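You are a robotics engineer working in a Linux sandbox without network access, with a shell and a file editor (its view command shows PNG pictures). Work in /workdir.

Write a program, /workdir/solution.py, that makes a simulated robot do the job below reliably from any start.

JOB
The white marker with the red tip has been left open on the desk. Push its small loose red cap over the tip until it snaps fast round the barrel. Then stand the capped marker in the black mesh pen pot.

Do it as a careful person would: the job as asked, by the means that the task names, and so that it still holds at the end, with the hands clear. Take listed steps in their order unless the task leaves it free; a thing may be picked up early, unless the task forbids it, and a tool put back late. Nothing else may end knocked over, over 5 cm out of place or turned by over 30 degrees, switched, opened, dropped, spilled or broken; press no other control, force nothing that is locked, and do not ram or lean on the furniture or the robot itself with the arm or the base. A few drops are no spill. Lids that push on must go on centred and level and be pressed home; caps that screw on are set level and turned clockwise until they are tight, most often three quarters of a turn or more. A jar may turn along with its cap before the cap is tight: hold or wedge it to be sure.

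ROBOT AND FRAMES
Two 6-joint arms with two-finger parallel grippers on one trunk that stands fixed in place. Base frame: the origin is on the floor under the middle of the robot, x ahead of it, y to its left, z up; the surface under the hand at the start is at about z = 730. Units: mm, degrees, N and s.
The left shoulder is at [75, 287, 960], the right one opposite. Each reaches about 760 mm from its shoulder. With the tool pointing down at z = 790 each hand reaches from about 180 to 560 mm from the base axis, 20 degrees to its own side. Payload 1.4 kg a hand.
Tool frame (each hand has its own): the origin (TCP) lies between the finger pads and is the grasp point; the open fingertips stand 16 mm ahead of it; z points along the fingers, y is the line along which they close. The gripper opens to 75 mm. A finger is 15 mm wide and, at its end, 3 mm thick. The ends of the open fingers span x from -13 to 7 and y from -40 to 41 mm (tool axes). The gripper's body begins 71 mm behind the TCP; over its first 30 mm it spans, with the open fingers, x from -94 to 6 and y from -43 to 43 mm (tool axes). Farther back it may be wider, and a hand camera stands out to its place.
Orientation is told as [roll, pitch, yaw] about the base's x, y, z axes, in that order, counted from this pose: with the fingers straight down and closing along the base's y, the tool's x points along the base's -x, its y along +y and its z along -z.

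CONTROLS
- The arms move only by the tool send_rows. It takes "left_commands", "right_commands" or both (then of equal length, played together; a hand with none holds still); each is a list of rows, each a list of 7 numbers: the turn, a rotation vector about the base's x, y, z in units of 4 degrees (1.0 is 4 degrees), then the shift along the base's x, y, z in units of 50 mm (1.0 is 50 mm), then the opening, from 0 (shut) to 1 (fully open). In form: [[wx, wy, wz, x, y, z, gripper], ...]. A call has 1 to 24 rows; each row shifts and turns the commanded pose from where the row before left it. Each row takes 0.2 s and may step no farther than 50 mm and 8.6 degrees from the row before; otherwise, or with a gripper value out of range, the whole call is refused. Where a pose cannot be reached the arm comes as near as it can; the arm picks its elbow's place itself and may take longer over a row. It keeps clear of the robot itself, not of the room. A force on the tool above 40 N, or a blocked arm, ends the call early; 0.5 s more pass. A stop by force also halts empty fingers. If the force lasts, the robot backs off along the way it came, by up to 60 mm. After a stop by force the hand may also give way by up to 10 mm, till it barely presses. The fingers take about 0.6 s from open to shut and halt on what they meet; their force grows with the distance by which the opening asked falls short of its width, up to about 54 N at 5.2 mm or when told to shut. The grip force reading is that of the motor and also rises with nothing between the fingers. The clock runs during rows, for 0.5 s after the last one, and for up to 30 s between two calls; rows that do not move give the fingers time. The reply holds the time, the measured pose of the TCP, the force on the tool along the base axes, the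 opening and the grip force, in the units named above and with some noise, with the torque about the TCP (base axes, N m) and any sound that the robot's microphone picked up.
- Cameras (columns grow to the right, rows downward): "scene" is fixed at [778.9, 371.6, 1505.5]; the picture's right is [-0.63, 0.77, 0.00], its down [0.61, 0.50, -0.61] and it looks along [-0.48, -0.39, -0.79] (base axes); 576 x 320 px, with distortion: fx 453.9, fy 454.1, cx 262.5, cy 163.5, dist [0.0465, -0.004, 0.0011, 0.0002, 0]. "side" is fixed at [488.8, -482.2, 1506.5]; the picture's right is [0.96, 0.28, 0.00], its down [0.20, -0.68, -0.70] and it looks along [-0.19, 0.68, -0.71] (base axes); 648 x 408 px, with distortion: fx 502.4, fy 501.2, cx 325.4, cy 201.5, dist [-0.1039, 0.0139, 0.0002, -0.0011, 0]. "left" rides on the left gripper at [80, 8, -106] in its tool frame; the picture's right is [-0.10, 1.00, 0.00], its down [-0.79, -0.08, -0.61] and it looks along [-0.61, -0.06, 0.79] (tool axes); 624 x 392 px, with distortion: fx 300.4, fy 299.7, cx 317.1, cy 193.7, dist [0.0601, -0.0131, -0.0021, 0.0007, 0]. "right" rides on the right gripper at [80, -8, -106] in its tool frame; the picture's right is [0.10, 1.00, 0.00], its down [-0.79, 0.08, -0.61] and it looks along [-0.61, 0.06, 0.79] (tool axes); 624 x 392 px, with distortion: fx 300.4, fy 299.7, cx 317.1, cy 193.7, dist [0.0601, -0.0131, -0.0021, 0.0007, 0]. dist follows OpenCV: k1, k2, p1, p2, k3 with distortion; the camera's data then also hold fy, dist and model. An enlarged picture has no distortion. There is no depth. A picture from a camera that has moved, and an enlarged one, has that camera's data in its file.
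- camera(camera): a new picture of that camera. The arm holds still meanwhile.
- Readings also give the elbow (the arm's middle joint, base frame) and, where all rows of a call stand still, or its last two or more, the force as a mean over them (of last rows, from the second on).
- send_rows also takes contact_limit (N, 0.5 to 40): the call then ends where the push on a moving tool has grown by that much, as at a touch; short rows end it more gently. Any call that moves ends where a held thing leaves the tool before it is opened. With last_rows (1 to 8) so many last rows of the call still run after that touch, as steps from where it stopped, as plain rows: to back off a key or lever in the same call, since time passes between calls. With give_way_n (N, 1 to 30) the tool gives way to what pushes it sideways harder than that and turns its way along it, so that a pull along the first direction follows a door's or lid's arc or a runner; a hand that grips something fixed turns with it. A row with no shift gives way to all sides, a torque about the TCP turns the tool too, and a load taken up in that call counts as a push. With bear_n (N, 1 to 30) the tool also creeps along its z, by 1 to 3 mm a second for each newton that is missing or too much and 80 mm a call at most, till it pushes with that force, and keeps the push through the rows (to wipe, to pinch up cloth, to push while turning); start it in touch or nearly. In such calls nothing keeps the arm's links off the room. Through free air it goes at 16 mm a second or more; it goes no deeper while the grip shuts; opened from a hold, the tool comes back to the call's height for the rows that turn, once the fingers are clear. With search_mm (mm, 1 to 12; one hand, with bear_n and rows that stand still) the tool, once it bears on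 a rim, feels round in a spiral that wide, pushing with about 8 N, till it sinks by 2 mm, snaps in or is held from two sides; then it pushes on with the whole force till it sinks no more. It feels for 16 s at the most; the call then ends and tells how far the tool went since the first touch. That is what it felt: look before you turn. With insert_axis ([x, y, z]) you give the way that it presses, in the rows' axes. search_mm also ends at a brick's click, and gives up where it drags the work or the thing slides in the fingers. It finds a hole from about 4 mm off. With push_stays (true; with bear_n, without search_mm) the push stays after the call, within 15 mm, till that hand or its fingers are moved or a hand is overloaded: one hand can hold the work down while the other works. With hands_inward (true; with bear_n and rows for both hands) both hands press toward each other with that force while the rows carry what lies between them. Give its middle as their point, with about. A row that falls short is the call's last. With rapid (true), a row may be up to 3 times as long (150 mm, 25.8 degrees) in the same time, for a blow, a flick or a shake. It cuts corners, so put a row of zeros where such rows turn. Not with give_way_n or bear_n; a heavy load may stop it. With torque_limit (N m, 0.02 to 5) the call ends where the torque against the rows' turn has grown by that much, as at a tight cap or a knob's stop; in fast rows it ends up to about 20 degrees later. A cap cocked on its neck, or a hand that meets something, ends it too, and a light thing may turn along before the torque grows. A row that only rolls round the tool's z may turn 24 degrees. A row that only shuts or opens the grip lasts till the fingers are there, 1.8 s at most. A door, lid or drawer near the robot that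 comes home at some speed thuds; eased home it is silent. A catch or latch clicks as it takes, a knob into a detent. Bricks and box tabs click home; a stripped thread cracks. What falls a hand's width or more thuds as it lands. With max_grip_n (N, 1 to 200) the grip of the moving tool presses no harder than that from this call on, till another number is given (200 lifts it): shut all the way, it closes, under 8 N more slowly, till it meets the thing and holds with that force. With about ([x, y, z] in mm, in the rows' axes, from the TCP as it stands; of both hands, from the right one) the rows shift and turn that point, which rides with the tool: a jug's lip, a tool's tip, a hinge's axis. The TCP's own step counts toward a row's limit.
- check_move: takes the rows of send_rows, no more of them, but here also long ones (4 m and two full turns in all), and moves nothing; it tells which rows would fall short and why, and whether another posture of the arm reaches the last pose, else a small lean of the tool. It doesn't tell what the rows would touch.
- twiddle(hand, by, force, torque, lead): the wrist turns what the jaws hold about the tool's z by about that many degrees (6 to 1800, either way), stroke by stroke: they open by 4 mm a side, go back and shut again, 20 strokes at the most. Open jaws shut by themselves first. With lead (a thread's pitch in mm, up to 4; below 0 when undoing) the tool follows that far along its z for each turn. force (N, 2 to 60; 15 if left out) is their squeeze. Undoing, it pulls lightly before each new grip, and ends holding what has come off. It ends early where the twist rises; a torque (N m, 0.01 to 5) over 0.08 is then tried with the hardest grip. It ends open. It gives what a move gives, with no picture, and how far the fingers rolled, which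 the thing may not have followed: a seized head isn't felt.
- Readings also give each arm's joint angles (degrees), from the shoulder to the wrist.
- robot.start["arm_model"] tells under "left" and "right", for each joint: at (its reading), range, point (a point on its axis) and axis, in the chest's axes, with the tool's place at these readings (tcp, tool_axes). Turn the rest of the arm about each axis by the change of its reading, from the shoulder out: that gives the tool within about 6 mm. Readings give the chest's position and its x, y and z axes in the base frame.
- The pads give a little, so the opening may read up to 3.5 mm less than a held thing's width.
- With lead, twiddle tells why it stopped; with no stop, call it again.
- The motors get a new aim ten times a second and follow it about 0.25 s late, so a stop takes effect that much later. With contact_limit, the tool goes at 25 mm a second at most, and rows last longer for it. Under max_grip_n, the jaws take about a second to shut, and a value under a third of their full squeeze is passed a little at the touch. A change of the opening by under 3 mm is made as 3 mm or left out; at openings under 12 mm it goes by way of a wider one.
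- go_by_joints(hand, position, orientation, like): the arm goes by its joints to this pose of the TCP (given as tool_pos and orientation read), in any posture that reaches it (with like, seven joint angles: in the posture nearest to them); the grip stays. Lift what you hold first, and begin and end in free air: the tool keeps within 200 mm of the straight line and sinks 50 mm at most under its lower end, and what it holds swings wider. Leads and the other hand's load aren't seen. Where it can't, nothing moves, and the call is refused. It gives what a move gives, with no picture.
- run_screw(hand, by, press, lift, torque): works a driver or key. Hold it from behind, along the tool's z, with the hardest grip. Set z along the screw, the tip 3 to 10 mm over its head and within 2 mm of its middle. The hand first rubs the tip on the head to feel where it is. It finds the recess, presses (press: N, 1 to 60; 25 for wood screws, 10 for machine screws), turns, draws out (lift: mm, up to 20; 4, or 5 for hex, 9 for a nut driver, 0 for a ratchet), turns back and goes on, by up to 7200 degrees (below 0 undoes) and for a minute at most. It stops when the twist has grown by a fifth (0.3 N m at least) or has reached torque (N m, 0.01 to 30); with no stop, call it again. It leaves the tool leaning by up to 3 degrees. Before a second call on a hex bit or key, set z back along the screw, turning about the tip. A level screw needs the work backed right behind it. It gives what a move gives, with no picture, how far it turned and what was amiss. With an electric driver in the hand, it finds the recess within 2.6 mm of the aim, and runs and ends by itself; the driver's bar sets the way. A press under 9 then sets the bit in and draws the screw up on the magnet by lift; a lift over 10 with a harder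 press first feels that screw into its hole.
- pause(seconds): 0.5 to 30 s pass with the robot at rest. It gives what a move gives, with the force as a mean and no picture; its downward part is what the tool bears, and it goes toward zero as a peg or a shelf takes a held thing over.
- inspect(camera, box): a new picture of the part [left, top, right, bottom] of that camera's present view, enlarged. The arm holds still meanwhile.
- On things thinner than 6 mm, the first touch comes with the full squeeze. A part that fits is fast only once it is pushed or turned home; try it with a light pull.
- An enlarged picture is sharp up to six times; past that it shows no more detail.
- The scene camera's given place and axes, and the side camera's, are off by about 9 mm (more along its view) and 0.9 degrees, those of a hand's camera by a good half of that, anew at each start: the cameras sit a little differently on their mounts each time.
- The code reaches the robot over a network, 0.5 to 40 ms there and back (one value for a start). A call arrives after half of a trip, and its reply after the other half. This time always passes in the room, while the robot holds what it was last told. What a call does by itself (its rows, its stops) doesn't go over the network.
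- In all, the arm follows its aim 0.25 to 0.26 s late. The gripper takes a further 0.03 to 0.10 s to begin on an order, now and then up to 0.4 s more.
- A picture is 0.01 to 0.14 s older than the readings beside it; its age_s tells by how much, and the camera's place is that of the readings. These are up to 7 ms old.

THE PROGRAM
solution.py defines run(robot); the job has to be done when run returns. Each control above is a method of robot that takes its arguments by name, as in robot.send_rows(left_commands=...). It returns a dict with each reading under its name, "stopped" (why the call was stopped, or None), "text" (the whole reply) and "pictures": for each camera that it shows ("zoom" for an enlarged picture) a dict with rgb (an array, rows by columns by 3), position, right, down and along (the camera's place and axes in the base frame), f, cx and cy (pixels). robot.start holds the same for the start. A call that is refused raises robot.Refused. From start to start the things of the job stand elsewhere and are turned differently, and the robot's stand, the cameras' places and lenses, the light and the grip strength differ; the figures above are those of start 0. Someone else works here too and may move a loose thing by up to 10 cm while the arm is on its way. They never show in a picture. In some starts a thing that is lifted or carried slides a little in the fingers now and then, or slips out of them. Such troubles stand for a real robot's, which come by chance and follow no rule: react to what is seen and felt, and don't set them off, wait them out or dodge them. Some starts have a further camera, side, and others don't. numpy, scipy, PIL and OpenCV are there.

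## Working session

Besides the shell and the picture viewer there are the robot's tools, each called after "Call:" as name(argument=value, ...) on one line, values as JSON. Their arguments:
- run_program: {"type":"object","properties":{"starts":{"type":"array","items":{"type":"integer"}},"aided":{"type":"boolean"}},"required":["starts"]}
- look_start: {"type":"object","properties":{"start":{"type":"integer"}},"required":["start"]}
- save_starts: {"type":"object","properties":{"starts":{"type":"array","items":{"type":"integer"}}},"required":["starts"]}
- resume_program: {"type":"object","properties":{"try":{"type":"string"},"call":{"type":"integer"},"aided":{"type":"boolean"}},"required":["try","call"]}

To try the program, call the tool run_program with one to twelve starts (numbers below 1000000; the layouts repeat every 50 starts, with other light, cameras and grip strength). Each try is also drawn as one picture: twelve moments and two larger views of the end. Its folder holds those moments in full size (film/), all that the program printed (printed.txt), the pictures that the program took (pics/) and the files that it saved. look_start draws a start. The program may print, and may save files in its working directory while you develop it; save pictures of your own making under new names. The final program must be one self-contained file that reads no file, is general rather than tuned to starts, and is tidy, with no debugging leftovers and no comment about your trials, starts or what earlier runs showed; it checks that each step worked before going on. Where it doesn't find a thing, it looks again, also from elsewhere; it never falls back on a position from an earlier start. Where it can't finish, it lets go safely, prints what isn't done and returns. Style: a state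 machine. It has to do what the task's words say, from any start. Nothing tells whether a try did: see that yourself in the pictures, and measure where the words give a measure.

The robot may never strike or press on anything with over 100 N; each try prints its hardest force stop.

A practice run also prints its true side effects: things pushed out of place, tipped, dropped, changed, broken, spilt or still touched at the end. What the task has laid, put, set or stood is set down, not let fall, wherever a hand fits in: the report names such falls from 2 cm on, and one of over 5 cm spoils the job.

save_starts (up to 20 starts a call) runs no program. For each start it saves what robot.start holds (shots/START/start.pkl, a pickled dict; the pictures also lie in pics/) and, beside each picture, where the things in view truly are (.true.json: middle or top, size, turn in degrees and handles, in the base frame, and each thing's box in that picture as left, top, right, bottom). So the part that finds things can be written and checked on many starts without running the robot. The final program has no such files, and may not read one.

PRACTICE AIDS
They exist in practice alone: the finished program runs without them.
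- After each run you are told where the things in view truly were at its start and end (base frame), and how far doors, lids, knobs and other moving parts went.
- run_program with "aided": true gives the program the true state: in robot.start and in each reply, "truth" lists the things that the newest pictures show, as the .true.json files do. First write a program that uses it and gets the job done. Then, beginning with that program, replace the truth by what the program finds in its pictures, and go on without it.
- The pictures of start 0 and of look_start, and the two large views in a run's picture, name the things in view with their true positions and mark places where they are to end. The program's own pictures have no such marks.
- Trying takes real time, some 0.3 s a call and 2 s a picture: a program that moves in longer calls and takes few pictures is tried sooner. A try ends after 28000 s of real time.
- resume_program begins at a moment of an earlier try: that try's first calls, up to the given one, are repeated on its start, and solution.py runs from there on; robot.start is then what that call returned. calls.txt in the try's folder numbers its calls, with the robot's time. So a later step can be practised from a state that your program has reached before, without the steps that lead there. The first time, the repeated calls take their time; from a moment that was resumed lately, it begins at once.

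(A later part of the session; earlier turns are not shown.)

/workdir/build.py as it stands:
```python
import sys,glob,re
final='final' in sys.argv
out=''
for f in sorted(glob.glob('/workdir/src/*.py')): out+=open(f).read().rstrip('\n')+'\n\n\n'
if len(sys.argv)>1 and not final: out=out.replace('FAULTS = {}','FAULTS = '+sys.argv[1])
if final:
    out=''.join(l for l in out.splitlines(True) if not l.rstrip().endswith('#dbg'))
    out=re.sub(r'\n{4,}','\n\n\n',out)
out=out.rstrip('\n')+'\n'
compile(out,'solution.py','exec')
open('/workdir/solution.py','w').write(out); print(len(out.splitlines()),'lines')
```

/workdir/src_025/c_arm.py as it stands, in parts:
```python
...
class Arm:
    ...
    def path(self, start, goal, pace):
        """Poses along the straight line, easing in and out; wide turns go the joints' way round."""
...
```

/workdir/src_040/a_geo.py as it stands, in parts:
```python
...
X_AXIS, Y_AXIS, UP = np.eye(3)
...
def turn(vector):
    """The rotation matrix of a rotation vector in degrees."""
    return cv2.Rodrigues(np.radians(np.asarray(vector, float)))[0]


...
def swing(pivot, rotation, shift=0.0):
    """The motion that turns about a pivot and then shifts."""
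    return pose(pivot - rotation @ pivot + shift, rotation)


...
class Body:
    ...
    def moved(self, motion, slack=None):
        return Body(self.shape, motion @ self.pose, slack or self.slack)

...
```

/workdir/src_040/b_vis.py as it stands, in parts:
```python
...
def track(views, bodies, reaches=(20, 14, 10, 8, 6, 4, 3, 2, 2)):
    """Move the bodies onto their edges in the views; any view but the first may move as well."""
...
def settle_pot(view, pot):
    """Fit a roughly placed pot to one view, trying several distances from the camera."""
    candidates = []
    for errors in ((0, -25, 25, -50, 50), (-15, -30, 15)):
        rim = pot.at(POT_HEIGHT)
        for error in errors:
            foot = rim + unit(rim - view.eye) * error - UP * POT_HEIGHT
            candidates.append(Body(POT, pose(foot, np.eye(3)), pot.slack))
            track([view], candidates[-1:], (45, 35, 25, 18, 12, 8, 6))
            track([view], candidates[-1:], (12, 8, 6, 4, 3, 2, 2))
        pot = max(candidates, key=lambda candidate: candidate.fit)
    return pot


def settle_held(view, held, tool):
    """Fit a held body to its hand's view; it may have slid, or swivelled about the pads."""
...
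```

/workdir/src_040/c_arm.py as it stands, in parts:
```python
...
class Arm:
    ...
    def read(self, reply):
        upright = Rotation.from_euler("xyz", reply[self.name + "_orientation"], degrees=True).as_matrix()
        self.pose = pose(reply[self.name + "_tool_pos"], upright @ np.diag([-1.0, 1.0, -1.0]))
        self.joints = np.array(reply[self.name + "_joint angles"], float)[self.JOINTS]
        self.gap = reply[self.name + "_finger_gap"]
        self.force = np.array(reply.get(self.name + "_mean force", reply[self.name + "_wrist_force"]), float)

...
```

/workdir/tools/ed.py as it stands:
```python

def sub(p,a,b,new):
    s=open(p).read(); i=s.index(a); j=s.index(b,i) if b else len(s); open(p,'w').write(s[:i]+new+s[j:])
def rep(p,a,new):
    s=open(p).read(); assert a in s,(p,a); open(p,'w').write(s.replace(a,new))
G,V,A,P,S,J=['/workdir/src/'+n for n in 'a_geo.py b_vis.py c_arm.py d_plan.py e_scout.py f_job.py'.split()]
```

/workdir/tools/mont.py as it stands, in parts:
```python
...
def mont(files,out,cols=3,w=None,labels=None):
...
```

```bash
cd /workdir && cat > /tmp/e4.py <<'E'
exec(open('/workdir/tools/ed.py').read())
rep(V,'''        pot = max(candidates, key=lambda candidate: candidate.fit)
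    return pot
''','''        pot = max(candidates, key=lambda candidate: candidate.fit)
    righted = pot.moved(swing(pot.middle, turn(np.degrees(np.cross(pot.axis, UP)))))
    track([view], [righted], (12, 8, 6, 4, 3, 2, 2))
    return max(pot, righted, key=lambda candidate: candidate.fit)
''')
rep(V,'"""Fit a roughly placed pot to one view, trying several distances from the camera."""','"""Fit a roughly placed pot to one view, from several distances, and at last from upright again."""')
E
python3 /tmp/e4.py; for r in 041_start159 041_start163; do grep -E "^(sight|meeting|SETBACK|== line)" runs/$r/log.txt | grep -B3 -A3 "tip was not" | cut -c1-200; ls runs/$r | grep -E "_(sight|held|joint).jpg" | tr '\n' ' '; echo; done; grep -l "tip was not seen" runs/0{33,34,35,36,37,38,39,40,41}*/log.txt
```

```text
== line_up 50.8
meeting 0.99 [357.  71. 880.] (array([-0.22, -0.84,  0.5 ]), array([ 16.,  24., 110.,  46.,  60.,  92.]), array([ 41.,  16., 140., -40.,  80.,  69.]), 49)
sight marker 0.57 0.67 moved [-5.1  1.1  8.7] 3.2 in tool [39.9  9.7 93. ] [-0.34 -0.05 -0.94]
SETBACK the tip was not seen in front of the cap
== line_up 70.0
meeting 0.77 [357.  71. 880.] (array([-0.87,  0.  ,  0.5 ]), array([11., 45., 94., 50., 26., 23.]), array([ 70.,  26., 112.,  10., 125., -87.]), 49)
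sight marker 0.87 0.47 moved [-9.9 -2.6 -1.6] 1.5 in tool [33.5  4.8 92.1] [-0.36  0.02 -0.93]
v004_sight.jpg v005_sight.jpg v006_sight.jpg v007_sight.jpg v008_sight.jpg v009_held.jpg v010_sight.jpg v011_sight.jpg v013_sight.jpg v014_sight.jpg v015_sight.jpg v016_sight.jpg v017_sight.jpg v018_held.jpg v019_held.jpg v020_held.jpg v021_sight.jpg v022_held.jpg v023_held.jpg v024_sight.jpg v025_joint.jpg v026_joint.jpg v027_joint.jpg v028_joint.jpg v029_held.jpg v030_sight.jpg v031_sight.jpg v032_sight.jpg v033_sight.jpg v034_held.jpg v039_held.jpg v043_held.jpg 
== line_up 42.1
meeting 0.97 [368. -90. 900.] (array([-0.5 , -0.5 ,  0.71]), array([34., 42., 80., 46., 55., 91.]), array([ 31., -14., 150.,  -8.,  99.,  65.]), 32)
sight marker 0.44 0.16 moved [11.1 -3.1  6.4] 5.5 in tool [ 21.2   9.3 100.7] [-0.31 -0.09 -0.95]
SETBACK the tip was not seen in front of the cap
== line_up 64.9
meeting 0.82 [368. -90. 900.] (array([-0.68,  0.18,  0.71]), array([31., 60., 60., 54., 28., 52.]), array([ 53.,   3., 126.,  25., 112., -78.]), 33)
sight marker 0.98 0.66 moved [-7.8 -4.4 -6.4] 8.9 in tool [34.2  5.7 95.1] [-0.31  0.16 -0.94]
v004_sight.jpg v005_sight.jpg v006_sight.jpg v007_sight.jpg v008_held.jpg v009_sight.jpg v010_sight.jpg v011_sight.jpg v012_sight.jpg v013_held.jpg v014_held.jpg v015_held.jpg v016_sight.jpg v017_held.jpg v018_held.jpg v019_sight.jpg v020_joint.jpg v021_joint.jpg v022_joint.jpg v023_joint.jpg v024_joint.jpg v025_joint.jpg v026_joint.jpg v027_joint.jpg v028_held.jpg v029_sight.jpg v030_sight.jpg v031_sight.jpg v032_sight.jpg v033_held.jpg v038_held.jpg v042_held.jpg 
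runs/033_start79/log.txt
runs/033_start80/log.txt
runs/034_start86/log.txt
runs/034_start90/log.txt
runs/035_start94/log.txt
runs/037_start115/log.txt
runs/038_start129/log.txt
runs/038_start130/log.txt
runs/041_start159/log.txt
runs/041_start163/log.txt
```

```bash
cd /workdir && cat > tools/t44.py <<'E'
import glob,re,sys
sys.path.insert(0,'/workdir/tools'); from mont import mont
out=[]
for r in "033_start79 033_start80 034_start86 034_start90 035_start94 037_start115 038_start129 038_start130 041_start159 041_start163".split():
    L=open(f'/workdir/runs/{r}/log.txt').read().split('\n')
    fs=sorted(glob.glob(f'/workdir/runs/{r}/v*_sight.jpg'))
    k=-1
    for i,l in enumerate(L):
        if l.startswith('sight'): k+=1
        if 'tip was not seen' in l: out.append(fs[k]); print(fs[k][14:],L[i-1][:120])
mont(out,'/workdir/viz/m.png',4,330)
E
python3 tools/t44.py
```

```text
033_start79/v017_sight.jpg sight marker 0.56 0.57 moved [-5.7  4.4 10.2] 4.2 in tool [35.7 12.1 97.2] [-0.34 -0.06 -0.94]
033_start80/v020_sight.jpg sight marker 0.58 0.74 moved [-10.1  -0.1  16.7] 2.1 in tool [38.  15.1 89.3] [-0.34 -0.04 -0.94]
034_start86/v016_sight.jpg sight marker 0.51 0.34 moved [-7.8  3.2  5.7] 5.0 in tool [38.9  7.7 93.3] [-0.35  0.09 -0.93]
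034_start90/v018_sight.jpg sight marker 0.35 0.17 moved [ 26.7 -14.5   2.6] 7.0 in tool [ 62.   -4.9 115.3] [-0.45 -0.   -0.89]
035_start94/v016_sight.jpg sight marker 0.56 0.7 moved [-12.6   0.4  13.6] 0.9 in tool [43.2 11.9 84.1] [-0.36 -0.   -0.93]
037_start115/v039_sight.jpg sight marker 0.44 0.12 moved [-3.7  7.7  3.8] 2.8 in tool [36.2  9.9 92.4] [-0.38 -0.02 -0.93]
038_start129/v019_sight.jpg sight marker 0.56 0.82 moved [-6.6 -2.8 10. ] 0.9 in tool [40.6  5.8 89.2] [-0.36 -0.01 -0.93]
038_start130/v017_sight.jpg sight marker 0.32 0.14 moved [-21.7 -17.   18. ] 10.0 in tool [42.8  8.2 67.8] [-0.37 -0.17 -0.92]
041_start159/v021_sight.jpg sight marker 0.57 0.67 moved [-5.1  1.1  8.7] 3.2 in tool [39.9  9.7 93. ] [-0.34 -0.05 -0.94]
041_start163/v016_sight.jpg sight marker 0.44 0.16 moved [11.1 -3.1  6.4] 5.5 in tool [ 21.2   9.3 100.7] [-0.31 -0.09 -0.95]
```

View /workdir/viz/m.png

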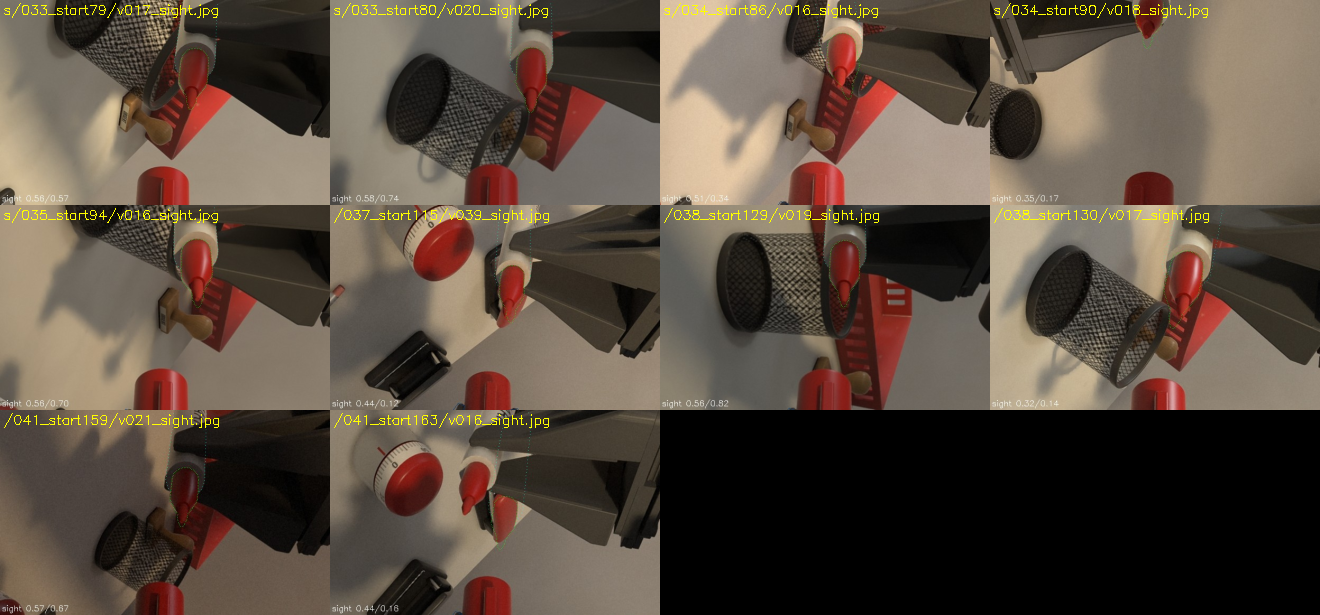

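```bash
cd /workdir && python3 build.py
```

```text
1762 lines
```

Call:
run_program(starts=[165,166,167,168,169,170,171,172,173,174,175,176])

```text
start 165: the program ran to its end; ended at 176 s after 148 calls; force stops 0; side effects: none; picture: runs/042_start165/film.png
truly, at the start (base frame, mm): marker middle [367.0, 29.0, 739.0], turned -90.0 degrees; pen pot middle [594.0, 191.0, 779.0], turned -137.0 degrees; ink pad lid middle [360.0, 290.0, 742.0], turned to -0.0 degrees (shut 0.0, open 170.0); ink pad middle [364.0, 290.0, 735.0], turned -90.0 degrees; marker cap middle [450.0, -132.0, 750.0], turned -90.0 degrees; dial middle [550.0, -70.0, 778.0], turned to 0.0 degrees (shut 0.0, open 355.0); kitchen timer middle [550.0, -70.0, 747.0], turned -90.0 degrees; headphones middle [400.0, -370.0, 767.0], turned -70.0 degrees; desk bell middle [340.0, 510.0, 761.0], turned -90.0 degrees
truly, at the end (base frame, mm): marker middle [600.0, 191.0, 797.0], turned 78.0 degrees; pen pot middle [594.0, 191.0, 779.0], turned -137.0 degrees; marker cap middle [600.0, 190.0, 849.0], turned -52.0 degrees; dial middle [550.0, -70.0, 778.0], turned to 0.0 degrees (shut 0.0, open 355.0); pencil middle [580.0, -250.0, 734.0], turned -80.0 degrees; eraser middle [560.0, -330.0, 736.0], turned -65.0 degrees; headphones middle [400.0, -370.0, 767.0], turned -70.0 degrees; kitchen timer middle [550.0, -70.0, 747.0], turned -90.0 degrees; ink pad lid middle [360.0, 290.0, 742.0], turned to -0.0 degrees (shut 0.0, open 170.0); ink pad middle [364.0, 290.0, 735.0], turned -90.0 degrees; calculator middle [670.0, -400.0, 740.0], turned -98.0 degrees; hole punch lever middle [780.0, -191.0, 788.0], turned to -0.0 degrees (shut 0.0, open 16.0); rubber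 stamp middle [750.0, 230.0, 769.0], turned 0.0 degrees; stapler arm middle [761.0, -10.0, 771.0], turned to -0.0 degrees (shut 0.0, open 9.0); hole punch middle [790.0, -190.0, 749.0], turned -85.0 degrees; stapler middle [760.0, -10.0, 746.0], turned -10.0 degrees
truly, parts that move: ink pad lid turns from 0 (shut) to 170 (open) degrees: -0 at the start, -0 to -0 on the way, -0 at the end; dial turns from 0 (shut) to 355 (open) degrees: 0 at the start, 0 to 0 on the way, 0 at the end; stapler arm turns from 0 (shut) to 9 (open) degrees: -0 at the start, -0 to -0 on the way, -0 at the end; hole punch lever turns from 0 (shut) to 16 (open) degrees: -0 at the start, -0 to -0 on the way, -0 at the end
Done: the capped marker stands in the pot.

start 166: the program ran to its end; ended at 116 s after 195 calls; force stops 0; side effects: work marker on the floor; picture: runs/042_start166/film.png
truly, at the start (base frame, mm): marker middle [316.0, 29.0, 739.0], turned -90.0 degrees; pen pot middle [562.0, 169.0, 779.0], turned -101.0 degrees; marker cap middle [400.0, -132.0, 750.0], turned -90.0 degrees; ink pad lid middle [310.0, 290.0, 742.0], turned to -0.0 degrees (shut 0.0, open 170.0); dial middle [500.0, -70.0, 778.0], turned to 0.0 degrees (shut 0.0, open 355.0); ink pad middle [314.0, 290.0, 735.0], turned -90.0 degrees; kitchen timer middle [500.0, -70.0, 747.0], turned -90.0 degrees; headphones middle [350.0, -370.0, 767.0], turned -70.0 degrees; pencil middle [530.0, -250.0, 734.0], turned -80.0 degrees
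truly, at the end (base frame, mm): pen pot middle [562.0, 169.0, 779.0], turned -101.0 degrees; marker cap middle [397.0, -134.0, 750.0], turned -90.0 degrees; dial middle [500.0, -70.0, 778.0], turned to 0.0 degrees (shut 0.0, open 355.0); kitchen timer middle [500.0, -70.0, 747.0], turned -90.0 degrees; pencil middle [530.0, -250.0, 734.0], turned -80.0 degrees; eraser middle [510.0, -330.0, 736.0], turned -65.0 degrees; headphones middle [350.0, -370.0, 767.0], turned -70.0 degrees; ink pad lid middle [310.0, 290.0, 742.0], turned to -0.0 degrees (shut 0.0, open 170.0); ink pad middle [314.0, 290.0, 735.0], turned -90.0 degrees; desk bell middle [290.0, 510.0, 761.0], turned -90.0 degrees; hole punch lever middle [730.0, -191.0, 788.0], turned to -0.0 degrees (shut 0.0, open 16.0); stapler arm middle [711.0, -10.0, 771.0], turned to -0.0 degrees (shut 0.0, open 9.0); stapler middle [710.0, -10.0, 746.0], turned -10.0 degrees; calculator middle [620.0, -400.0, 740.0], turned -98.0 degrees; hole punch middle [740.0, -190.0, 749.0], turned -85.0 degrees; loan card middle [450.0, -550.0, 730.0], turned -90.0 degrees
truly, parts that move: ink pad lid turns from 0 (shut) to 170 (open) degrees: -0 at the start, -0 to -0 on the way, -0 at the end; dial turns from 0 (shut) to 355 (open) degrees: 0 at the start, 0 to 0 on the way, 0 at the end; hole punch lever turns from 0 (shut) to 16 (open) degrees: -0 at the start, -0 to -0 on the way, -0 at the end; stapler arm turns from 0 (shut) to 9 (open) degrees: -0 at the start, -0 to -0 on the way, -0 at the end
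Not done: the cap is not on the marker, and the marker does not stand in the pot (the marker is nowhere to be seen).

start 167: the program ran to its end; ended at 177 s after 139 calls; force stops 0; side effects: none; picture: runs/042_start167/film.png
truly, at the start (base frame, mm): marker middle [366.0, 29.0, 739.0], turned -90.0 degrees; pen pot middle [467.0, 107.0, 779.0], turned 17.0 degrees; marker cap middle [450.0, -132.0, 750.0], turned -90.0 degrees; ink pad lid middle [360.0, 290.0, 742.0], turned to -0.0 degrees (shut 0.0, open 170.0); ink pad middle [364.0, 290.0, 735.0], turned -90.0 degrees; dial middle [550.0, -70.0, 778.0], turned to 0.0 degrees (shut 0.0, open 355.0); headphones middle [400.0, -370.0, 767.0], turned -70.0 degrees; kitchen timer middle [550.0, -70.0, 747.0], turned -90.0 degrees
truly, at the end (base frame, mm): marker middle [475.0, 105.0, 797.0], turned 58.0 degrees; pen pot middle [467.0, 107.0, 779.0], turned 17.0 degrees; marker cap middle [475.0, 104.0, 849.0], turned -68.0 degrees; dial middle [550.0, -70.0, 778.0], turned to 0.0 degrees (shut 0.0, open 355.0); kitchen timer middle [550.0, -70.0, 747.0], turned -90.0 degrees; ink pad lid middle [360.0, 290.0, 742.0], turned to -0.0 degrees (shut 0.0, open 170.0); headphones middle [400.0, -370.0, 767.0], turned -70.0 degrees; ink pad middle [364.0, 290.0, 735.0], turned -90.0 degrees; pencil middle [580.0, -250.0, 734.0], turned -80.0 degrees; eraser middle [560.0, -330.0, 736.0], turned -65.0 degrees; hole punch lever middle [780.0, -191.0, 788.0], turned to -0.0 degrees (shut 0.0, open 16.0)
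truly, parts that move: ink pad lid turns from 0 (shut) to 170 (open) degrees: -0 at the start, -0 to -0 on the way, -0 at the end; dial turns from 0 (shut) to 355 (open) degrees: 0 at the start, 0 to 0 on the way, 0 at the end; hole punch lever turns from 0 (shut) to 16 (open) degrees: -0 at the start, -0 to -0 on the way, -0 at the end; stapler arm turns from 0 (shut) to 9 (open) degrees: -0 at the start, -0 to -0 on the way, -0 at the end
Done: the capped marker stands in the pot.

start 168: the program ran to its end; ended at 193 s after 166 calls; force stops 0; side effects: none; picture: runs/042_start168/film.png
truly, at the start (base frame, mm): marker middle [367.0, 29.0, 739.0], turned -90.0 degrees; pen pot middle [622.0, 42.0, 779.0], turned -167.0 degrees; marker cap middle [450.0, -132.0, 750.0], turned -90.0 degrees; ink pad lid middle [360.0, 290.0, 742.0], turned to -0.0 degrees (shut 0.0, open 170.0); ink pad middle [364.0, 290.0, 735.0], turned -90.0 degrees; dial middle [550.0, -70.0, 778.0], turned to 0.0 degrees (shut 0.0, open 355.0); headphones middle [400.0, -370.0, 767.0], turned -70.0 degrees; kitchen timer middle [550.0, -70.0, 747.0], turned -90.0 degrees
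truly, at the end (base frame, mm): marker middle [628.0, 39.0, 797.0], turned 169.0 degrees; pen pot middle [622.0, 42.0, 779.0], turned -167.0 degrees; marker cap middle [630.0, 40.0, 849.0], turned 33.0 degrees; dial middle [550.0, -70.0, 778.0], turned to 0.0 degrees (shut 0.0, open 355.0); kitchen timer middle [550.0, -70.0, 747.0], turned -90.0 degrees; headphones middle [400.0, -370.0, 767.0], turned -70.0 degrees; eraser middle [560.0, -330.0, 736.0], turned -65.0 degrees; pencil middle [580.0, -250.0, 734.0], turned -80.0 degrees; stapler arm middle [761.0, -10.0, 771.0], turned to -0.0 degrees (shut 0.0, open 9.0); ink pad lid middle [360.0, 290.0, 742.0], turned to -0.0 degrees (shut 0.0, open 170.0); ink pad middle [364.0, 290.0, 735.0], turned -90.0 degrees; calculator middle [670.0, -400.0, 740.0], turned -98.0 degrees; loan card middle [500.0, -550.0, 730.0], turned -90.0 degrees; stapler middle [760.0, -10.0, 746.0], turned -10.0 degrees; loan card middle [350.0, -550.0, 730.0], turned -90.0 degrees; hole punch lever middle [780.0, -191.0, 788.0], turned to -0.0 degrees (shut 0.0, open 16.0)
truly, parts that move: ink pad lid turns from 0 (shut) to 170 (open) degrees: -0 at the start, -0 to -0 on the way, -0 at the end; dial turns from 0 (shut) to 355 (open) degrees: 0 at the start, 0 to 0 on the way, 0 at the end; hole punch lever turns from 0 (shut) to 16 (open) degrees: -0 at the start, -0 to -0 on the way, -0 at the end; stapler arm turns from 0 (shut) to 9 (open) degrees: -0 at the start, -0 to -0 on the way, -0 at the end
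Done: the capped marker stands in the pot.

start 169: the program ran to its end; ended at 222 s after 210 calls; force stops 0; side effects: none; picture: runs/042_start169/film.png
truly, at the start (base frame, mm): marker middle [317.0, 79.0, 739.0], turned -90.0 degrees; pen pot middle [516.0, 284.0, 779.0], turned 91.0 degrees; marker cap middle [400.0, -82.0, 750.0], turned -90.0 degrees; ink pad lid middle [310.0, 340.0, 742.0], turned to -0.0 degrees (shut 0.0, open 170.0); ink pad middle [314.0, 340.0, 735.0], turned -90.0 degrees; dial middle [500.0, -20.0, 778.0], turned to 0.0 degrees (shut 0.0, open 355.0); kitchen timer middle [500.0, -20.0, 747.0], turned -90.0 degrees; headphones middle [350.0, -320.0, 767.0], turned -70.0 degrees; pencil middle [530.0, -200.0, 734.0], turned -80.0 degrees; eraser middle [510.0, -280.0, 736.0], turned -65.0 degrees
truly, at the end (base frame, mm): marker middle [517.0, 281.0, 797.0], turned 36.0 degrees; pen pot middle [516.0, 284.0, 779.0], turned 91.0 degrees; marker cap middle [518.0, 282.0, 849.0], turned 40.0 degrees; dial middle [500.0, -20.0, 778.0], turned to 0.0 degrees (shut 0.0, open 355.0); kitchen timer middle [500.0, -20.0, 747.0], turned -90.0 degrees; pencil middle [530.0, -200.0, 734.0], turned -80.0 degrees; ink pad lid middle [310.0, 340.0, 742.0], turned to -0.0 degrees (shut 0.0, open 170.0); ink pad middle [314.0, 340.0, 735.0], turned -90.0 degrees; eraser middle [510.0, -280.0, 736.0], turned -65.0 degrees; hole punch lever middle [730.0, -141.0, 788.0], turned to -0.0 degrees (shut 0.0, open 16.0); headphones middle [350.0, -320.0, 767.0], turned -70.0 degrees; stapler arm middle [711.0, 40.0, 771.0], turned to -0.0 degrees (shut 0.0, open 9.0); hole punch middle [740.0, -140.0, 749.0], turned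 -85.0 degrees; calculator middle [620.0, -350.0, 740.0], turned -98.0 degrees; stapler middle [710.0, 40.0, 746.0], turned -10.0 degrees; rubber stamp middle [700.0, 280.0, 769.0], turned 0.0 degrees
truly, parts that move: ink pad lid turns from 0 (shut) to 170 (open) degrees: -0 at the start, -0 to -0 on the way, -0 at the end; dial turns from 0 (shut) to 355 (open) degrees: 0 at the start, 0 to 0 on the way, 0 at the end; hole punch lever turns from 0 (shut) to 16 (open) degrees: -0 at the start, -0 to -0 on the way, -0 at the end; stapler arm turns from 0 (shut) to 9 (open) degrees: -0 at the start, -0 to -0 on the way, -0 at the end
Done: the capped marker stands in the pot.

start 170: the program ran to its end; ended at 238 s after 208 calls; force stops 0; side effects: none; picture: runs/042_start170/film.png
truly, at the start (base frame, mm): marker middle [366.0, -21.0, 739.0], turned -90.0 degrees; pen pot middle [622.0, 4.0, 779.0], turned 3.0 degrees; marker cap middle [450.0, -182.0, 750.0], turned -90.0 degrees; ink pad lid middle [360.0, 240.0, 742.0], turned to -0.0 degrees (shut 0.0, open 170.0); ink pad middle [364.0, 240.0, 735.0], turned -90.0 degrees; dial middle [550.0, -120.0, 778.0], turned to 0.0 degrees (shut 0.0, open 355.0); headphones middle [400.0, -420.0, 767.0], turned -70.0 degrees; kitchen timer middle [550.0, -120.0, 747.0], turned -90.0 degrees; pencil middle [580.0, -300.0, 734.0], turned -80.0 degrees; eraser middle [560.0, -380.0, 736.0], turned -65.0 degrees
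truly, at the end (base frame, mm): marker middle [626.0, -1.0, 797.0], turned 152.0 degrees; pen pot middle [621.0, 4.0, 779.0], turned 2.0 degrees; dial middle [550.0, -120.0, 778.0], turned to 0.0 degrees (shut 0.0, open 355.0); kitchen timer middle [550.0, -120.0, 747.0], turned -90.0 degrees; marker cap middle [626.0, -2.0, 849.0], turned -71.0 degrees; pencil middle [580.0, -300.0, 734.0], turned -80.0 degrees; eraser middle [560.0, -380.0, 736.0], turned -65.0 degrees; hole punch lever middle [780.0, -241.0, 788.0], turned to -0.0 degrees (shut 0.0, open 16.0); stapler arm middle [761.0, -60.0, 771.0], turned to -0.0 degrees (shut 0.0, open 9.0); headphones middle [400.0, -420.0, 767.0], turned -70.0 degrees; ink pad lid middle [360.0, 240.0, 742.0], turned to -0.0 degrees (shut 0.0, open 170.0); ink pad middle [364.0, 240.0, 735.0], turned -90.0 degrees; stapler middle [760.0, -60.0, 746.0], turned -10.0 degrees; hole punch middle [790.0, -240.0, 749.0], turned -85.0 degrees; calculator middle [670.0, -450.0, 740.0], turned -98.0 degrees; rubber stamp middle [750.0, 180.0, 769.0], turned 0.0 degrees
truly, parts that move: ink pad lid turns from 0 (shut) to 170 (open) degrees: -0 at the start, -0 to -0 on the way, -0 at the end; dial turns from 0 (shut) to 355 (open) degrees: 0 at the start, 0 to 0 on the way, 0 at the end; hole punch lever turns from 0 (shut) to 16 (open) degrees: -0 at the start, -0 to -0 on the way, -0 at the end; stapler arm turns from 0 (shut) to 9 (open) degrees: -0 at the start, -0 to -0 on the way, -0 at the end
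Done: the capped marker stands in the pot.

start 171: the program ran to its end; ended at 172 s after 144 calls; force stops 0; side effects: none; picture: runs/042_start171/film.png
truly, at the start (base frame, mm): marker middle [367.0, 79.0, 739.0], turned -90.0 degrees; pen pot middle [476.0, 270.0, 779.0], turned -65.0 degrees; marker cap middle [450.0, -82.0, 750.0], turned -90.0 degrees; ink pad lid middle [360.0, 340.0, 742.0], turned to -0.0 degrees (shut 0.0, open 170.0); ink pad middle [364.0, 340.0, 735.0], turned -90.0 degrees; dial middle [550.0, -20.0, 778.0], turned to 0.0 degrees (shut 0.0, open 355.0); headphones middle [400.0, -320.0, 767.0], turned -70.0 degrees; kitchen timer middle [550.0, -20.0, 747.0], turned -90.0 degrees; pencil middle [580.0, -200.0, 734.0], turned -80.0 degrees
truly, at the end (base frame, mm): marker middle [483.0, 270.0, 797.0], turned 106.0 degrees; pen pot middle [476.0, 270.0, 779.0], turned -65.0 degrees; marker cap middle [484.0, 268.0, 849.0], turned -49.0 degrees; dial middle [550.0, -20.0, 778.0], turned to 0.0 degrees (shut 0.0, open 355.0); ink pad lid middle [360.0, 340.0, 742.0], turned to -0.0 degrees (shut 0.0, open 170.0); ink pad middle [364.0, 340.0, 735.0], turned -90.0 degrees; headphones middle [400.0, -320.0, 767.0], turned -70.0 degrees; kitchen timer middle [550.0, -20.0, 747.0], turned -90.0 degrees; pencil middle [580.0, -200.0, 734.0], turned -80.0 degrees; eraser middle [560.0, -280.0, 736.0], turned -65.0 degrees; calculator middle [670.0, -350.0, 740.0], turned -98.0 degrees; hole punch lever middle [780.0, -141.0, 788.0], turned to -0.0 degrees (shut 0.0, open 16.0); stapler arm middle [761.0, 40.0, 771.0], turned to -0.0 degrees (shut 0.0, open 9.0); desk bell middle [340.0, 560.0, 761.0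], turned -90.0 degrees; loan card middle [350.0, -500.0, 730.0], turned -90.0 degrees; loan card middle [500.0, -500.0, 730.0], turned -90.0 degrees
truly, parts that move: ink pad lid turns from 0 (shut) to 170 (open) degrees: -0 at the start, -0 to -0 on the way, -0 at the end; dial turns from 0 (shut) to 355 (open) degrees: 0 at the start, 0 to 0 on the way, 0 at the end; hole punch lever turns from 0 (shut) to 16 (open) degrees: -0 at the start, -0 to -0 on the way, -0 at the end; stapler arm turns from 0 (shut) to 9 (open) degrees: -0 at the start, -0 to -0 on the way, -0 at the end
Done: the capped marker stands in the pot.

start 172: the program ran to its end; ended at 180 s after 146 calls; force stops 0; side effects: none; picture: runs/042_start172/film.png
truly, at the start (base frame, mm): marker middle [366.0, -21.0, 739.0], turned -90.0 degrees; pen pot middle [486.0, 174.0, 779.0], turned -150.0 degrees; ink pad lid middle [360.0, 240.0, 742.0], turned to -0.0 degrees (shut 0.0, open 170.0); ink pad middle [364.0, 240.0, 735.0], turned -90.0 degrees; marker cap middle [450.0, -182.0, 750.0], turned -90.0 degrees; dial middle [550.0, -120.0, 778.0], turned to 0.0 degrees (shut 0.0, open 355.0); kitchen timer middle [550.0, -120.0, 747.0], turned -90.0 degrees; headphones middle [400.0, -420.0, 767.0], turned -70.0 degrees
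truly, at the end (base frame, mm): marker middle [496.0, 172.0, 797.0], turned -4.0 degrees; pen pot middle [486.0, 174.0, 779.0], turned -150.0 degrees; marker cap middle [497.0, 172.0, 849.0], turned 32.0 degrees; ink pad lid middle [360.0, 240.0, 742.0], turned to -0.0 degrees (shut 0.0, open 170.0); ink pad middle [364.0, 240.0, 735.0], turned -90.0 degrees; headphones middle [400.0, -420.0, 767.0], turned -70.0 degrees; dial middle [550.0, -120.0, 778.0], turned to 0.0 degrees (shut 0.0, open 355.0); pencil middle [580.0, -300.0, 734.0], turned -80.0 degrees; kitchen timer middle [550.0, -120.0, 747.0], turned -90.0 degrees; eraser middle [560.0, -380.0, 736.0], turned -65.0 degrees; desk bell middle [340.0, 460.0, 761.0], turned -90.0 degrees; calculator middle [670.0, -450.0, 740.0], turned -98.0 degrees; hole punch lever middle [780.0, -241.0, 788.0], turned to -0.0 degrees (shut 0.0, open 16.0); loan card middle [350.0, -600.0, 730.0], turned -90.0 degrees
truly, parts that move: ink pad lid turns from 0 (shut) to 170 (open) degrees: -0 at the start, -0 to -0 on the way, -0 at the end; dial turns from 0 (shut) to 355 (open) degrees: 0 at the start, 0 to 0 on the way, 0 at the end; hole punch lever turns from 0 (shut) to 16 (open) degrees: -0 at the start, -0 to -0 on the way, -0 at the end; stapler arm turns from 0 (shut) to 9 (open) degrees: -0 at the start, -0 to -0 on the way, -0 at the end; top desk drawer slides from 0 (shut) to 525 (open) mm: 0 at the start, 0 to 0 on the way, 0 at the end
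Done: the capped marker stands in the pot.

start 173: the program ran to its end; ended at 192 s after 164 calls; force stops 0; side effects: none; picture: runs/042_start173/film.png
truly, at the start (base frame, mm): marker middle [367.0, 79.0, 739.0], turned -90.0 degrees; pen pot middle [528.0, 257.0, 779.0], turned 143.0 degrees; marker cap middle [450.0, -82.0, 750.0], turned -90.0 degrees; ink pad lid middle [360.0, 340.0, 742.0], turned to -0.0 degrees (shut 0.0, open 170.0); ink pad middle [364.0, 340.0, 735.0], turned -90.0 degrees; headphones middle [400.0, -320.0, 767.0], turned -70.0 degrees; dial middle [550.0, -20.0, 778.0], turned to 0.0 degrees (shut 0.0, open 355.0); kitchen timer middle [550.0, -20.0, 747.0], turned -90.0 degrees; pencil middle [580.0, -200.0, 734.0], turned -80.0 degrees; eraser middle [560.0, -280.0, 736.0], turned -65.0 degrees
truly, at the end (base frame, mm): marker middle [534.0, 261.0, 797.0], turned 43.0 degrees; pen pot middle [528.0, 257.0, 779.0], turned 143.0 degrees; marker cap middle [534.0, 260.0, 849.0], turned -92.0 degrees; ink pad lid middle [360.0, 340.0, 742.0], turned to -0.0 degrees (shut 0.0, open 170.0); ink pad middle [364.0, 340.0, 735.0], turned -90.0 degrees; dial middle [550.0, -20.0, 778.0], turned to 0.0 degrees (shut 0.0, open 355.0); kitchen timer middle [550.0, -20.0, 747.0], turned -90.0 degrees; headphones middle [400.0, -320.0, 767.0], turned -70.0 degrees
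truly, parts that move: ink pad lid turns from 0 (shut) to 170 (open) degrees: -0 at the start, -0 to -0 on the way, -0 at the end; dial turns from 0 (shut) to 355 (open) degrees: 0 at the start, 0 to 0 on the way, 0 at the end; hole punch lever turns from 0 (shut) to 16 (open) degrees: -0 at the start, -0 to -0 on the way, -0 at the end; stapler arm turns from 0 (shut) to 9 (open) degrees: -0 at the start, -0 to -0 on the way, -0 at the end
Done: the capped marker stands in the pot.

start 174: the program ran to its end; ended at 211 s after 198 calls; force stops 0; side effects: none; picture: runs/042_start174/film.png
truly, at the start (base frame, mm): marker middle [416.0, -21.0, 739.0], turned -90.0 degrees; pen pot middle [722.0, 90.0, 779.0], turned 50.0 degrees; marker cap middle [500.0, -182.0, 750.0], turned -90.0 degrees; ink pad lid middle [410.0, 240.0, 742.0], turned to -0.0 degrees (shut 0.0, open 170.0); ink pad middle [414.0, 240.0, 735.0], turned -90.0 degrees; headphones middle [450.0, -420.0, 767.0], turned -70.0 degrees; dial middle [600.0, -120.0, 778.0], turned to 0.0 degrees (shut 0.0, open 355.0); kitchen timer middle [600.0, -120.0, 747.0], turned -90.0 degrees
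truly, at the end (base frame, mm): marker middle [724.0, 89.0, 797.0], turned 170.0 degrees; pen pot middle [721.0, 91.0, 779.0], turned 51.0 degrees; dial middle [600.0, -120.0, 778.0], turned to 0.0 degrees (shut 0.0, open 355.0); marker cap middle [725.0, 87.0, 849.0], turned -66.0 degrees; kitchen timer middle [600.0, -120.0, 747.0], turned -90.0 degrees; ink pad lid middle [410.0, 240.0, 742.0], turned to -0.0 degrees (shut 0.0, open 170.0); headphones middle [450.0, -420.0, 767.0], turned -70.0 degrees; ink pad middle [414.0, 240.0, 735.0], turned -90.0 degrees; pencil middle [630.0, -300.0, 734.0], turned -80.0 degrees; stapler arm middle [811.0, -60.0, 771.0], turned to -0.0 degrees (shut 0.0, open 9.0); eraser middle [610.0, -380.0, 736.0], turned -65.0 degrees; rubber stamp middle [800.0, 180.0, 769.0], turned 0.0 degrees; stapler middle [810.0, -60.0, 746.0], turned -10.0 degrees
truly, parts that move: ink pad lid turns from 0 (shut) to 170 (open) degrees: -0 at the start, -0 to -0 on the way, -0 at the end; dial turns from 0 (shut) to 355 (open) degrees: 0 at the start, 0 to 0 on the way, 0 at the end; hole punch lever turns from 0 (shut) to 16 (open) degrees: -0 at the start, -0 to -0 on the way, -0 at the end; stapler arm turns from 0 (shut) to 9 (open) degrees: -0 at the start, -0 to -0 on the way, -0 at the end
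Done: the capped marker stands in the pot.

start 175: the program ran to its end; ended at 254 s after 231 calls; force stops 0; side effects: none; picture: runs/042_start175/film.png
truly, at the start (base frame, mm): marker middle [366.0, -21.0, 739.0], turned -90.0 degrees; pen pot middle [471.0, 130.0, 779.0], turned -140.0 degrees; marker cap middle [450.0, -182.0, 750.0], turned -90.0 degrees; ink pad lid middle [360.0, 240.0, 742.0], turned to -0.0 degrees (shut 0.0, open 170.0); ink pad middle [364.0, 240.0, 735.0], turned -90.0 degrees; dial middle [550.0, -120.0, 778.0], turned to 0.0 degrees (shut 0.0, open 355.0); headphones middle [400.0, -420.0, 767.0], turned -70.0 degrees; kitchen timer middle [550.0, -120.0, 747.0], turned -90.0 degrees; pencil middle [580.0, -300.0, 734.0], turned -80.0 degrees; eraser middle [560.0, -380.0, 736.0], turned -65.0 degrees
truly, at the end (base frame, mm): marker middle [478.0, 128.0, 797.0], turned 154.0 degrees; pen pot middle [471.0, 130.0, 779.0], turned -140.0 degrees; marker cap middle [479.0, 128.0, 849.0], turned 27.0 degrees; ink pad lid middle [360.0, 240.0, 742.0], turned to -0.0 degrees (shut 0.0, open 170.0); ink pad middle [364.0, 240.0, 735.0], turned -90.0 degrees; dial middle [550.0, -120.0, 778.0], turned to 0.0 degrees (shut 0.0, open 355.0); kitchen timer middle [550.0, -120.0, 747.0], turned -90.0 degrees; headphones middle [400.0, -420.0, 767.0], turned -70.0 degrees; desk bell middle [340.0, 460.0, 761.0], turned -90.0 degrees
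truly, parts that move: ink pad lid turns from 0 (shut) to 170 (open) degrees: -0 at the start, -0 to -0 on the way, -0 at the end; dial turns from 0 (shut) to 355 (open) degrees: 0 at the start, 0 to 0 on the way, 0 at the end; hole punch lever turns from 0 (shut) to 16 (open) degrees: -0 at the start, -0 to -0 on the way, -0 at the end; stapler arm turns from 0 (shut) to 9 (open) degrees: -0 at the start, -0 to -0 on the way, -0 at the end
Done: the capped marker stands in the pot.

start 176: the program ran to its end; ended at 184 s after 159 calls; force stops 0; side effects: none; picture: runs/042_start176/film.png
truly, at the start (base frame, mm): marker middle [417.0, 29.0, 739.0], turned -90.0 degrees; pen pot middle [522.0, 143.0, 779.0], turned 130.0 degrees; marker cap middle [500.0, -132.0, 750.0], turned -90.0 degrees; ink pad lid middle [410.0, 290.0, 742.0], turned to -0.0 degrees (shut 0.0, open 170.0); ink pad middle [414.0, 290.0, 735.0], turned -90.0 degrees; headphones middle [450.0, -370.0, 767.0], turned -70.0 degrees; dial middle [600.0, -70.0, 778.0], turned to 0.0 degrees (shut 0.0, open 355.0); kitchen timer middle [600.0, -70.0, 747.0], turned -90.0 degrees
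truly, at the end (base frame, mm): marker middle [527.0, 140.0, 797.0], turned 66.0 degrees; pen pot middle [522.0, 143.0, 779.0], turned 130.0 degrees; marker cap middle [528.0, 138.0, 849.0], turned -71.0 degrees; ink pad lid middle [410.0, 290.0, 742.0], turned to -0.0 degrees (shut 0.0, open 170.0); ink pad middle [414.0, 290.0, 735.0], turned -90.0 degrees; dial middle [600.0, -70.0, 778.0], turned to 0.0 degrees (shut 0.0, open 355.0); kitchen timer middle [600.0, -70.0, 747.0], turned -90.0 degrees; headphones middle [450.0, -370.0, 767.0], turned -70.0 degrees
truly, parts that move: ink pad lid turns from 0 (shut) to 170 (open) degrees: -0 at the start, -0 to -0 on the way, -0 at the end; dial turns from 0 (shut) to 355 (open) degrees: 0 at the start, 0 to 0 on the way, 0 at the end; hole punch lever turns from 0 (shut) to 16 (open) degrees: -0 at the start, -0 to -0 on the way, -0 at the end; stapler arm turns from 0 (shut) to 9 (open) degrees: -0 at the start, -0 to -0 on the way, -0 at the end
Done: the capped marker stands in the pot.
```

```bash
cd /workdir && python3 tools/rep.py 12 | cut -c1-220
```

```text
042_start165 | Done | sight [0.83, 0.9] joint [0.84, 0.89] snap 13.0 pot 0.82 0.9 0.89 0.44 0.84 0.8  over ri0.97/-1 si0.76/10 ri0.99/-4 si0.77/1 | left 0.99 [  9.   1. 116.] 3
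     take_capped SHORT 24 [ -3.  12. -21.] [ 58.7  41.4  80.2  60.9 103.8 -86.9]
042_start166 | Not done: the cap is not on the marker, and the marker does not stand in the pot (the marker is nowhere to be seen). | sight [0.92, 0.93] joint [] snap pot 0.92  over | 
     take_marker held marker 1.0 0.5 moved [-0.3  0.6 -4.1] 28.0 in tool [14.9  0.5 12.2] [ 0.88  0.03 -0.47]
     take_marker STOP stopped in row 7 (left hand): the held thing left the tool; the commanded pose is now the measured one
     take_marker TEXT ['heard: thud, thud']
     take_marker SETBACK the marker slipped out of the fingers
     recover TEXT ['heard: thud']
     take_marker SETBACK the marker is nowhere to be seen
     take_marker SETBACK the marker is nowhere to be seen
     take_marker SETBACK the marker is nowhere to be seen
042_start167 | Done | sight [0.86, 0.94] joint [0.91, 0.97] snap 10.0 pot 0.78 0.83 0.87 0.79 0.84  over ri0.88/5 si0.78/4 | left 0.93 [ 16.  -2. 114.] 7
042_start168 | Done | sight [0.87, 0.9] joint [0.91, 0.92] snap 10.0 pot 0.92 0.78 0.84 0.78 0.74 0.69  over ri0.9/-6 sc0.85/-2 si0.83/2 | left 0.92 [ 14.  -2. 115.] 2
     turn_round SHORT 24 [ -6.   4. -22.] [34.2 49.8 65.4 66.6 89.8 73.9]
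     take_capped STOP stopped in row 6 (left hand): the held thing left the tool; the commanded pose is now the measured one
     take_capped SETBACK the capped marker slipped out of the fingers
     take_capped SHORT 23 [ -8.  10. -19.] [ 55.2  53.1  59.5  70.5 104.3 -85.8]
     lower SHORT 23 [ -3.   2. -23.] [ 24.9  31.2 122.8 -47.7  89.8  -0.4]
042_start169 | Done | sight [0.0, 0.7] joint [0.65, 0.64] snap 10.0 pot 0.8 0.74 0.86 0.77 0.8 0.79  over ri0.61/17 sc0.62/-23 si0.52/4 ri0.66/13 sc0.72/-2 si0.75/8 ri0.81/3 sc0.85/-2 si0.75/0 | left 0.92 [  3.  -2. 117.
     take_marker SETBACK the marker is no longer where it was seen
     take_capped STOP stopped in row 6 (left hand): the held thing left the tool; the commanded pose is now the measured one
     take_capped SETBACK the capped marker slipped out of the fingers
042_start170 | Done | sight [0.12, 0.84] joint [0.96, 0.95] snap 10.0 pot 0.83 0.87 0.84 0.74 0.52 0.73  over ri1.0/7 sc0.96/-7 ri1.0/0 sc0.95/-2 | left 0.98 [ 12.  -5. 115.] 6
     take_marker SETBACK the marker is no longer where it was seen
     take_marker held marker 0.96 0.46 moved [ -8.6   0.2 -12.1] 53.2 in tool [8.4 0.2 8.4] [ 0.73 -0.01 -0.68]
     take_marker SETBACK the marker slid in the fingers
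     turn_round SHORT 24 [ -5.   4. -23.] [41.7 53.4 57.8 67.1 98.9 66.5]
     take_capped STOP stopped in row 10 (left hand): the held thing left the tool; the commanded pose is now the measured one
     take_capped SETBACK the capped marker slipped out of the fingers
042_start171 | Done | sight [0.79, 0.87] joint [0.9, 0.92] snap 10.0 pot 0.84 0.9 0.89 0.6 0.75 0.79  over ri0.95/0 sc0.84/0 si0.83/5 | left 0.89 [ 11.   1. 116.] 0
042_start172 | Done | sight [0.86, 0.88] joint [0.92, 0.83, 0.91] snap 10.0 pot 0.87 0.87 0.88 0.8 0.83  over ri0.99/-3 sc0.93/2 | left 0.95 [ 14.  -2. 116.] 5
042_start173 | Done | sight [0.63, 0.87] joint [0.64, 0.95, 0.92] snap 13.0 pot 0.79 0.87 0.88 0.8 0.83 0.82  over ri0.82/3 sc0.82/-2 si0.72/10 ri0.86/0 sc0.81/2 si0.78/2 | left 0.89 [  9.   6. 118.] 4
042_start174 | Done | sight [0.0, 0.82] joint [0.92, 0.93, 0.87, 0.88] snap 10.0 pot 0.88 0.89 0.85 0.9 0.88 0.82  over ri0.72/8 sc0.62/3 si0.85/4 ri0.75/0 sc0.73/0 si0.97/1 | left 0.97 [ 11.  -2. 115.] 8
     take_marker SETBACK the marker is no longer where it was seen
     turn_round SHORT 24 [ -9.   9. -21.] [38.7 54.2 55.8 67.5 98.3 63.6]
     lower SHORT 24 [ -4.   1. -24.] [ 17.5  44.5  99.5 -34.4  90.6   0.2]
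042_start175 | Done | sight [0.85, 0.85] joint [0.92, 0.98] snap 10.0 pot 0.9 0.83 0.91 0.8 0.9 0.85  over ri0.92/0 sc0.74/-7 si0.77/4 | left 0.92 [ 14.  -3. 115.] 7
     take_marker held marker 0.99 0.38 moved [ -4.3   0.4 -12. ] 33.7 in tool [13.6  0.3  4.8] [ 0.83  0.01 -0.55]
     take_marker SETBACK the marker slid in the fingers
     turn_round SHORT 23 [ -4.   5. -22.] [42.  54.3 55.9 66.7 99.1 61.7]
     take_capped STOP stopped in row 7 (left hand): the held thing left the tool; the commanded pose is now the measured one
     take_capped SETBACK the capped marker slipped out of the fingers
     take_capped STOP stopped in row 6 (left hand): the held thing left the tool; the commanded pose is now the measured one
     take_capped SETBACK the capped marker slipped out of the fingers
042_start176 | Done | sight [0.88, 0.89] joint [0.9, 0.96, 0.97] snap 13.0 pot 0.88 0.9 0.87 0.8 0.86 0.82  over ri1.0/17 sc0.49/-12 si1.0/17 ri1.0/1 sc0.56/0 si1.0/0 | left 0.91 [ 13.  -3. 114.] 7
```

```bash
cd /workdir && grep -v "^recognise" runs/042_start166/log.txt | sed -n 12,50p | cut -c1-200; sed -n 28,50p runs/042_start166/calls.txt | tr '\n' ';'; echo; grep -h -B1 -A0 "slipped out" runs/0{33,34,35,36,37,39,41,42}*/log.txt | grep -c slipped
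```

```text
sight cap 0.96 0.0 moved [ 1.2 -0.7  0.2] 0.3 in tool [11.8 -1.4 31.7] [-0.34 -0.   -0.94]
sight cap 0.96 0.0 moved [-0.1  0.   0. ] 0.2 in tool [10.4  0.  33.5] [-0.34  0.   -0.94]
gap 17.1 49.8 miss [0.9 0.6 0.5] 0.4 F [-0.39 -0.3   1.53]
held cap 0.81 0.0 moved [-0.7 -0.   0.7] 0.5 in tool [ 8.8  0.1 29.2] [-0.34 -0.   -0.94]
== choose 32.4
== take_marker 32.4
grip 1.0 (array([-1.  , -0.01, -0.  ]), 0)
sight marker 0.96 0.72 moved [ 6.  26.7  6.1] 2.5 in tool [ -9.4  24.5 123.8] [1.   0.03 0.03]
sight marker 0.93 0.46 moved [0.3 0.6 0.1] 0.5 in tool [ 7.1  8.3 70.6] [ 1.    0.   -0.01]
sight marker 0.92 0.48 moved [-1.5 -1.5  0.6] 1.0 in tool [15.3 -1.4 29. ] [ 1.   -0.   -0.02]
sight marker 0.93 0.7 moved [ 0.1 -0.   0.2] 1.2 in tool [14.   0.2 15.8] [ 1.   -0.   -0.02]
gap 17.1 49.8 miss [-0.7 -0.7  0.9] 0.5 F [-3.52  2.44  1.57]
held marker 1.0 0.5 moved [-0.3  0.6 -4.1] 28.0 in tool [14.9  0.5 12.2] [ 0.88  0.03 -0.47]
held marker 1.0 0.74 moved [-0.  -0.   0.1] 0.0 in tool [14.9  0.5 12.2] [ 0.88  0.03 -0.47]
STOP stopped in row 7 (left hand): the held thing left the tool; the commanded pose is now the measured one
TEXT ['heard: thud, thud']
SETBACK the marker slipped out of the fingers
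== recover 57.6
TEXT ['heard: thud']
== choose 60.2
== take_marker 60.2
SETBACK the marker is nowhere to be seen
== recover 73.1
== choose 75.2
== take_marker 75.2
SETBACK the marker is nowhere to be seen
== recover 88.1
== choose 90.3
== take_marker 90.3
SETBACK the marker is nowhere to be seen
== recover 103.4
== give_up 103.4
laid [ 400. -134.  747.] [0.05 0.03 1.  ] 0 [-2.2 -1.4 -0.2] [-4.2 -0.7  5.1]
28 32.4 s inspect;29 34.4 s send_rows;30 38.6 s send_rows;31 38.6 s inspect;32 40.3 s send_rows;33 40.3 s inspect;34 41.7 s send_rows;35 42.4 s send_rows;36 43.1 s send_rows;37 43.9 s send_rows;38 44.6 s send_rows;39 44.6 s inspect;40 45.6 s send_rows;41 46.3 s send_rows;42 46.4 s inspect;43 47.4 s send_rows;44 48.3 s send_rows;45 50.8 s send_rows;46 51.5 s send_rows;47 51.5 s inspect;48 53.3 s send_rows;49 53.3 s inspect;50 57.6 s send_rows;
33
```

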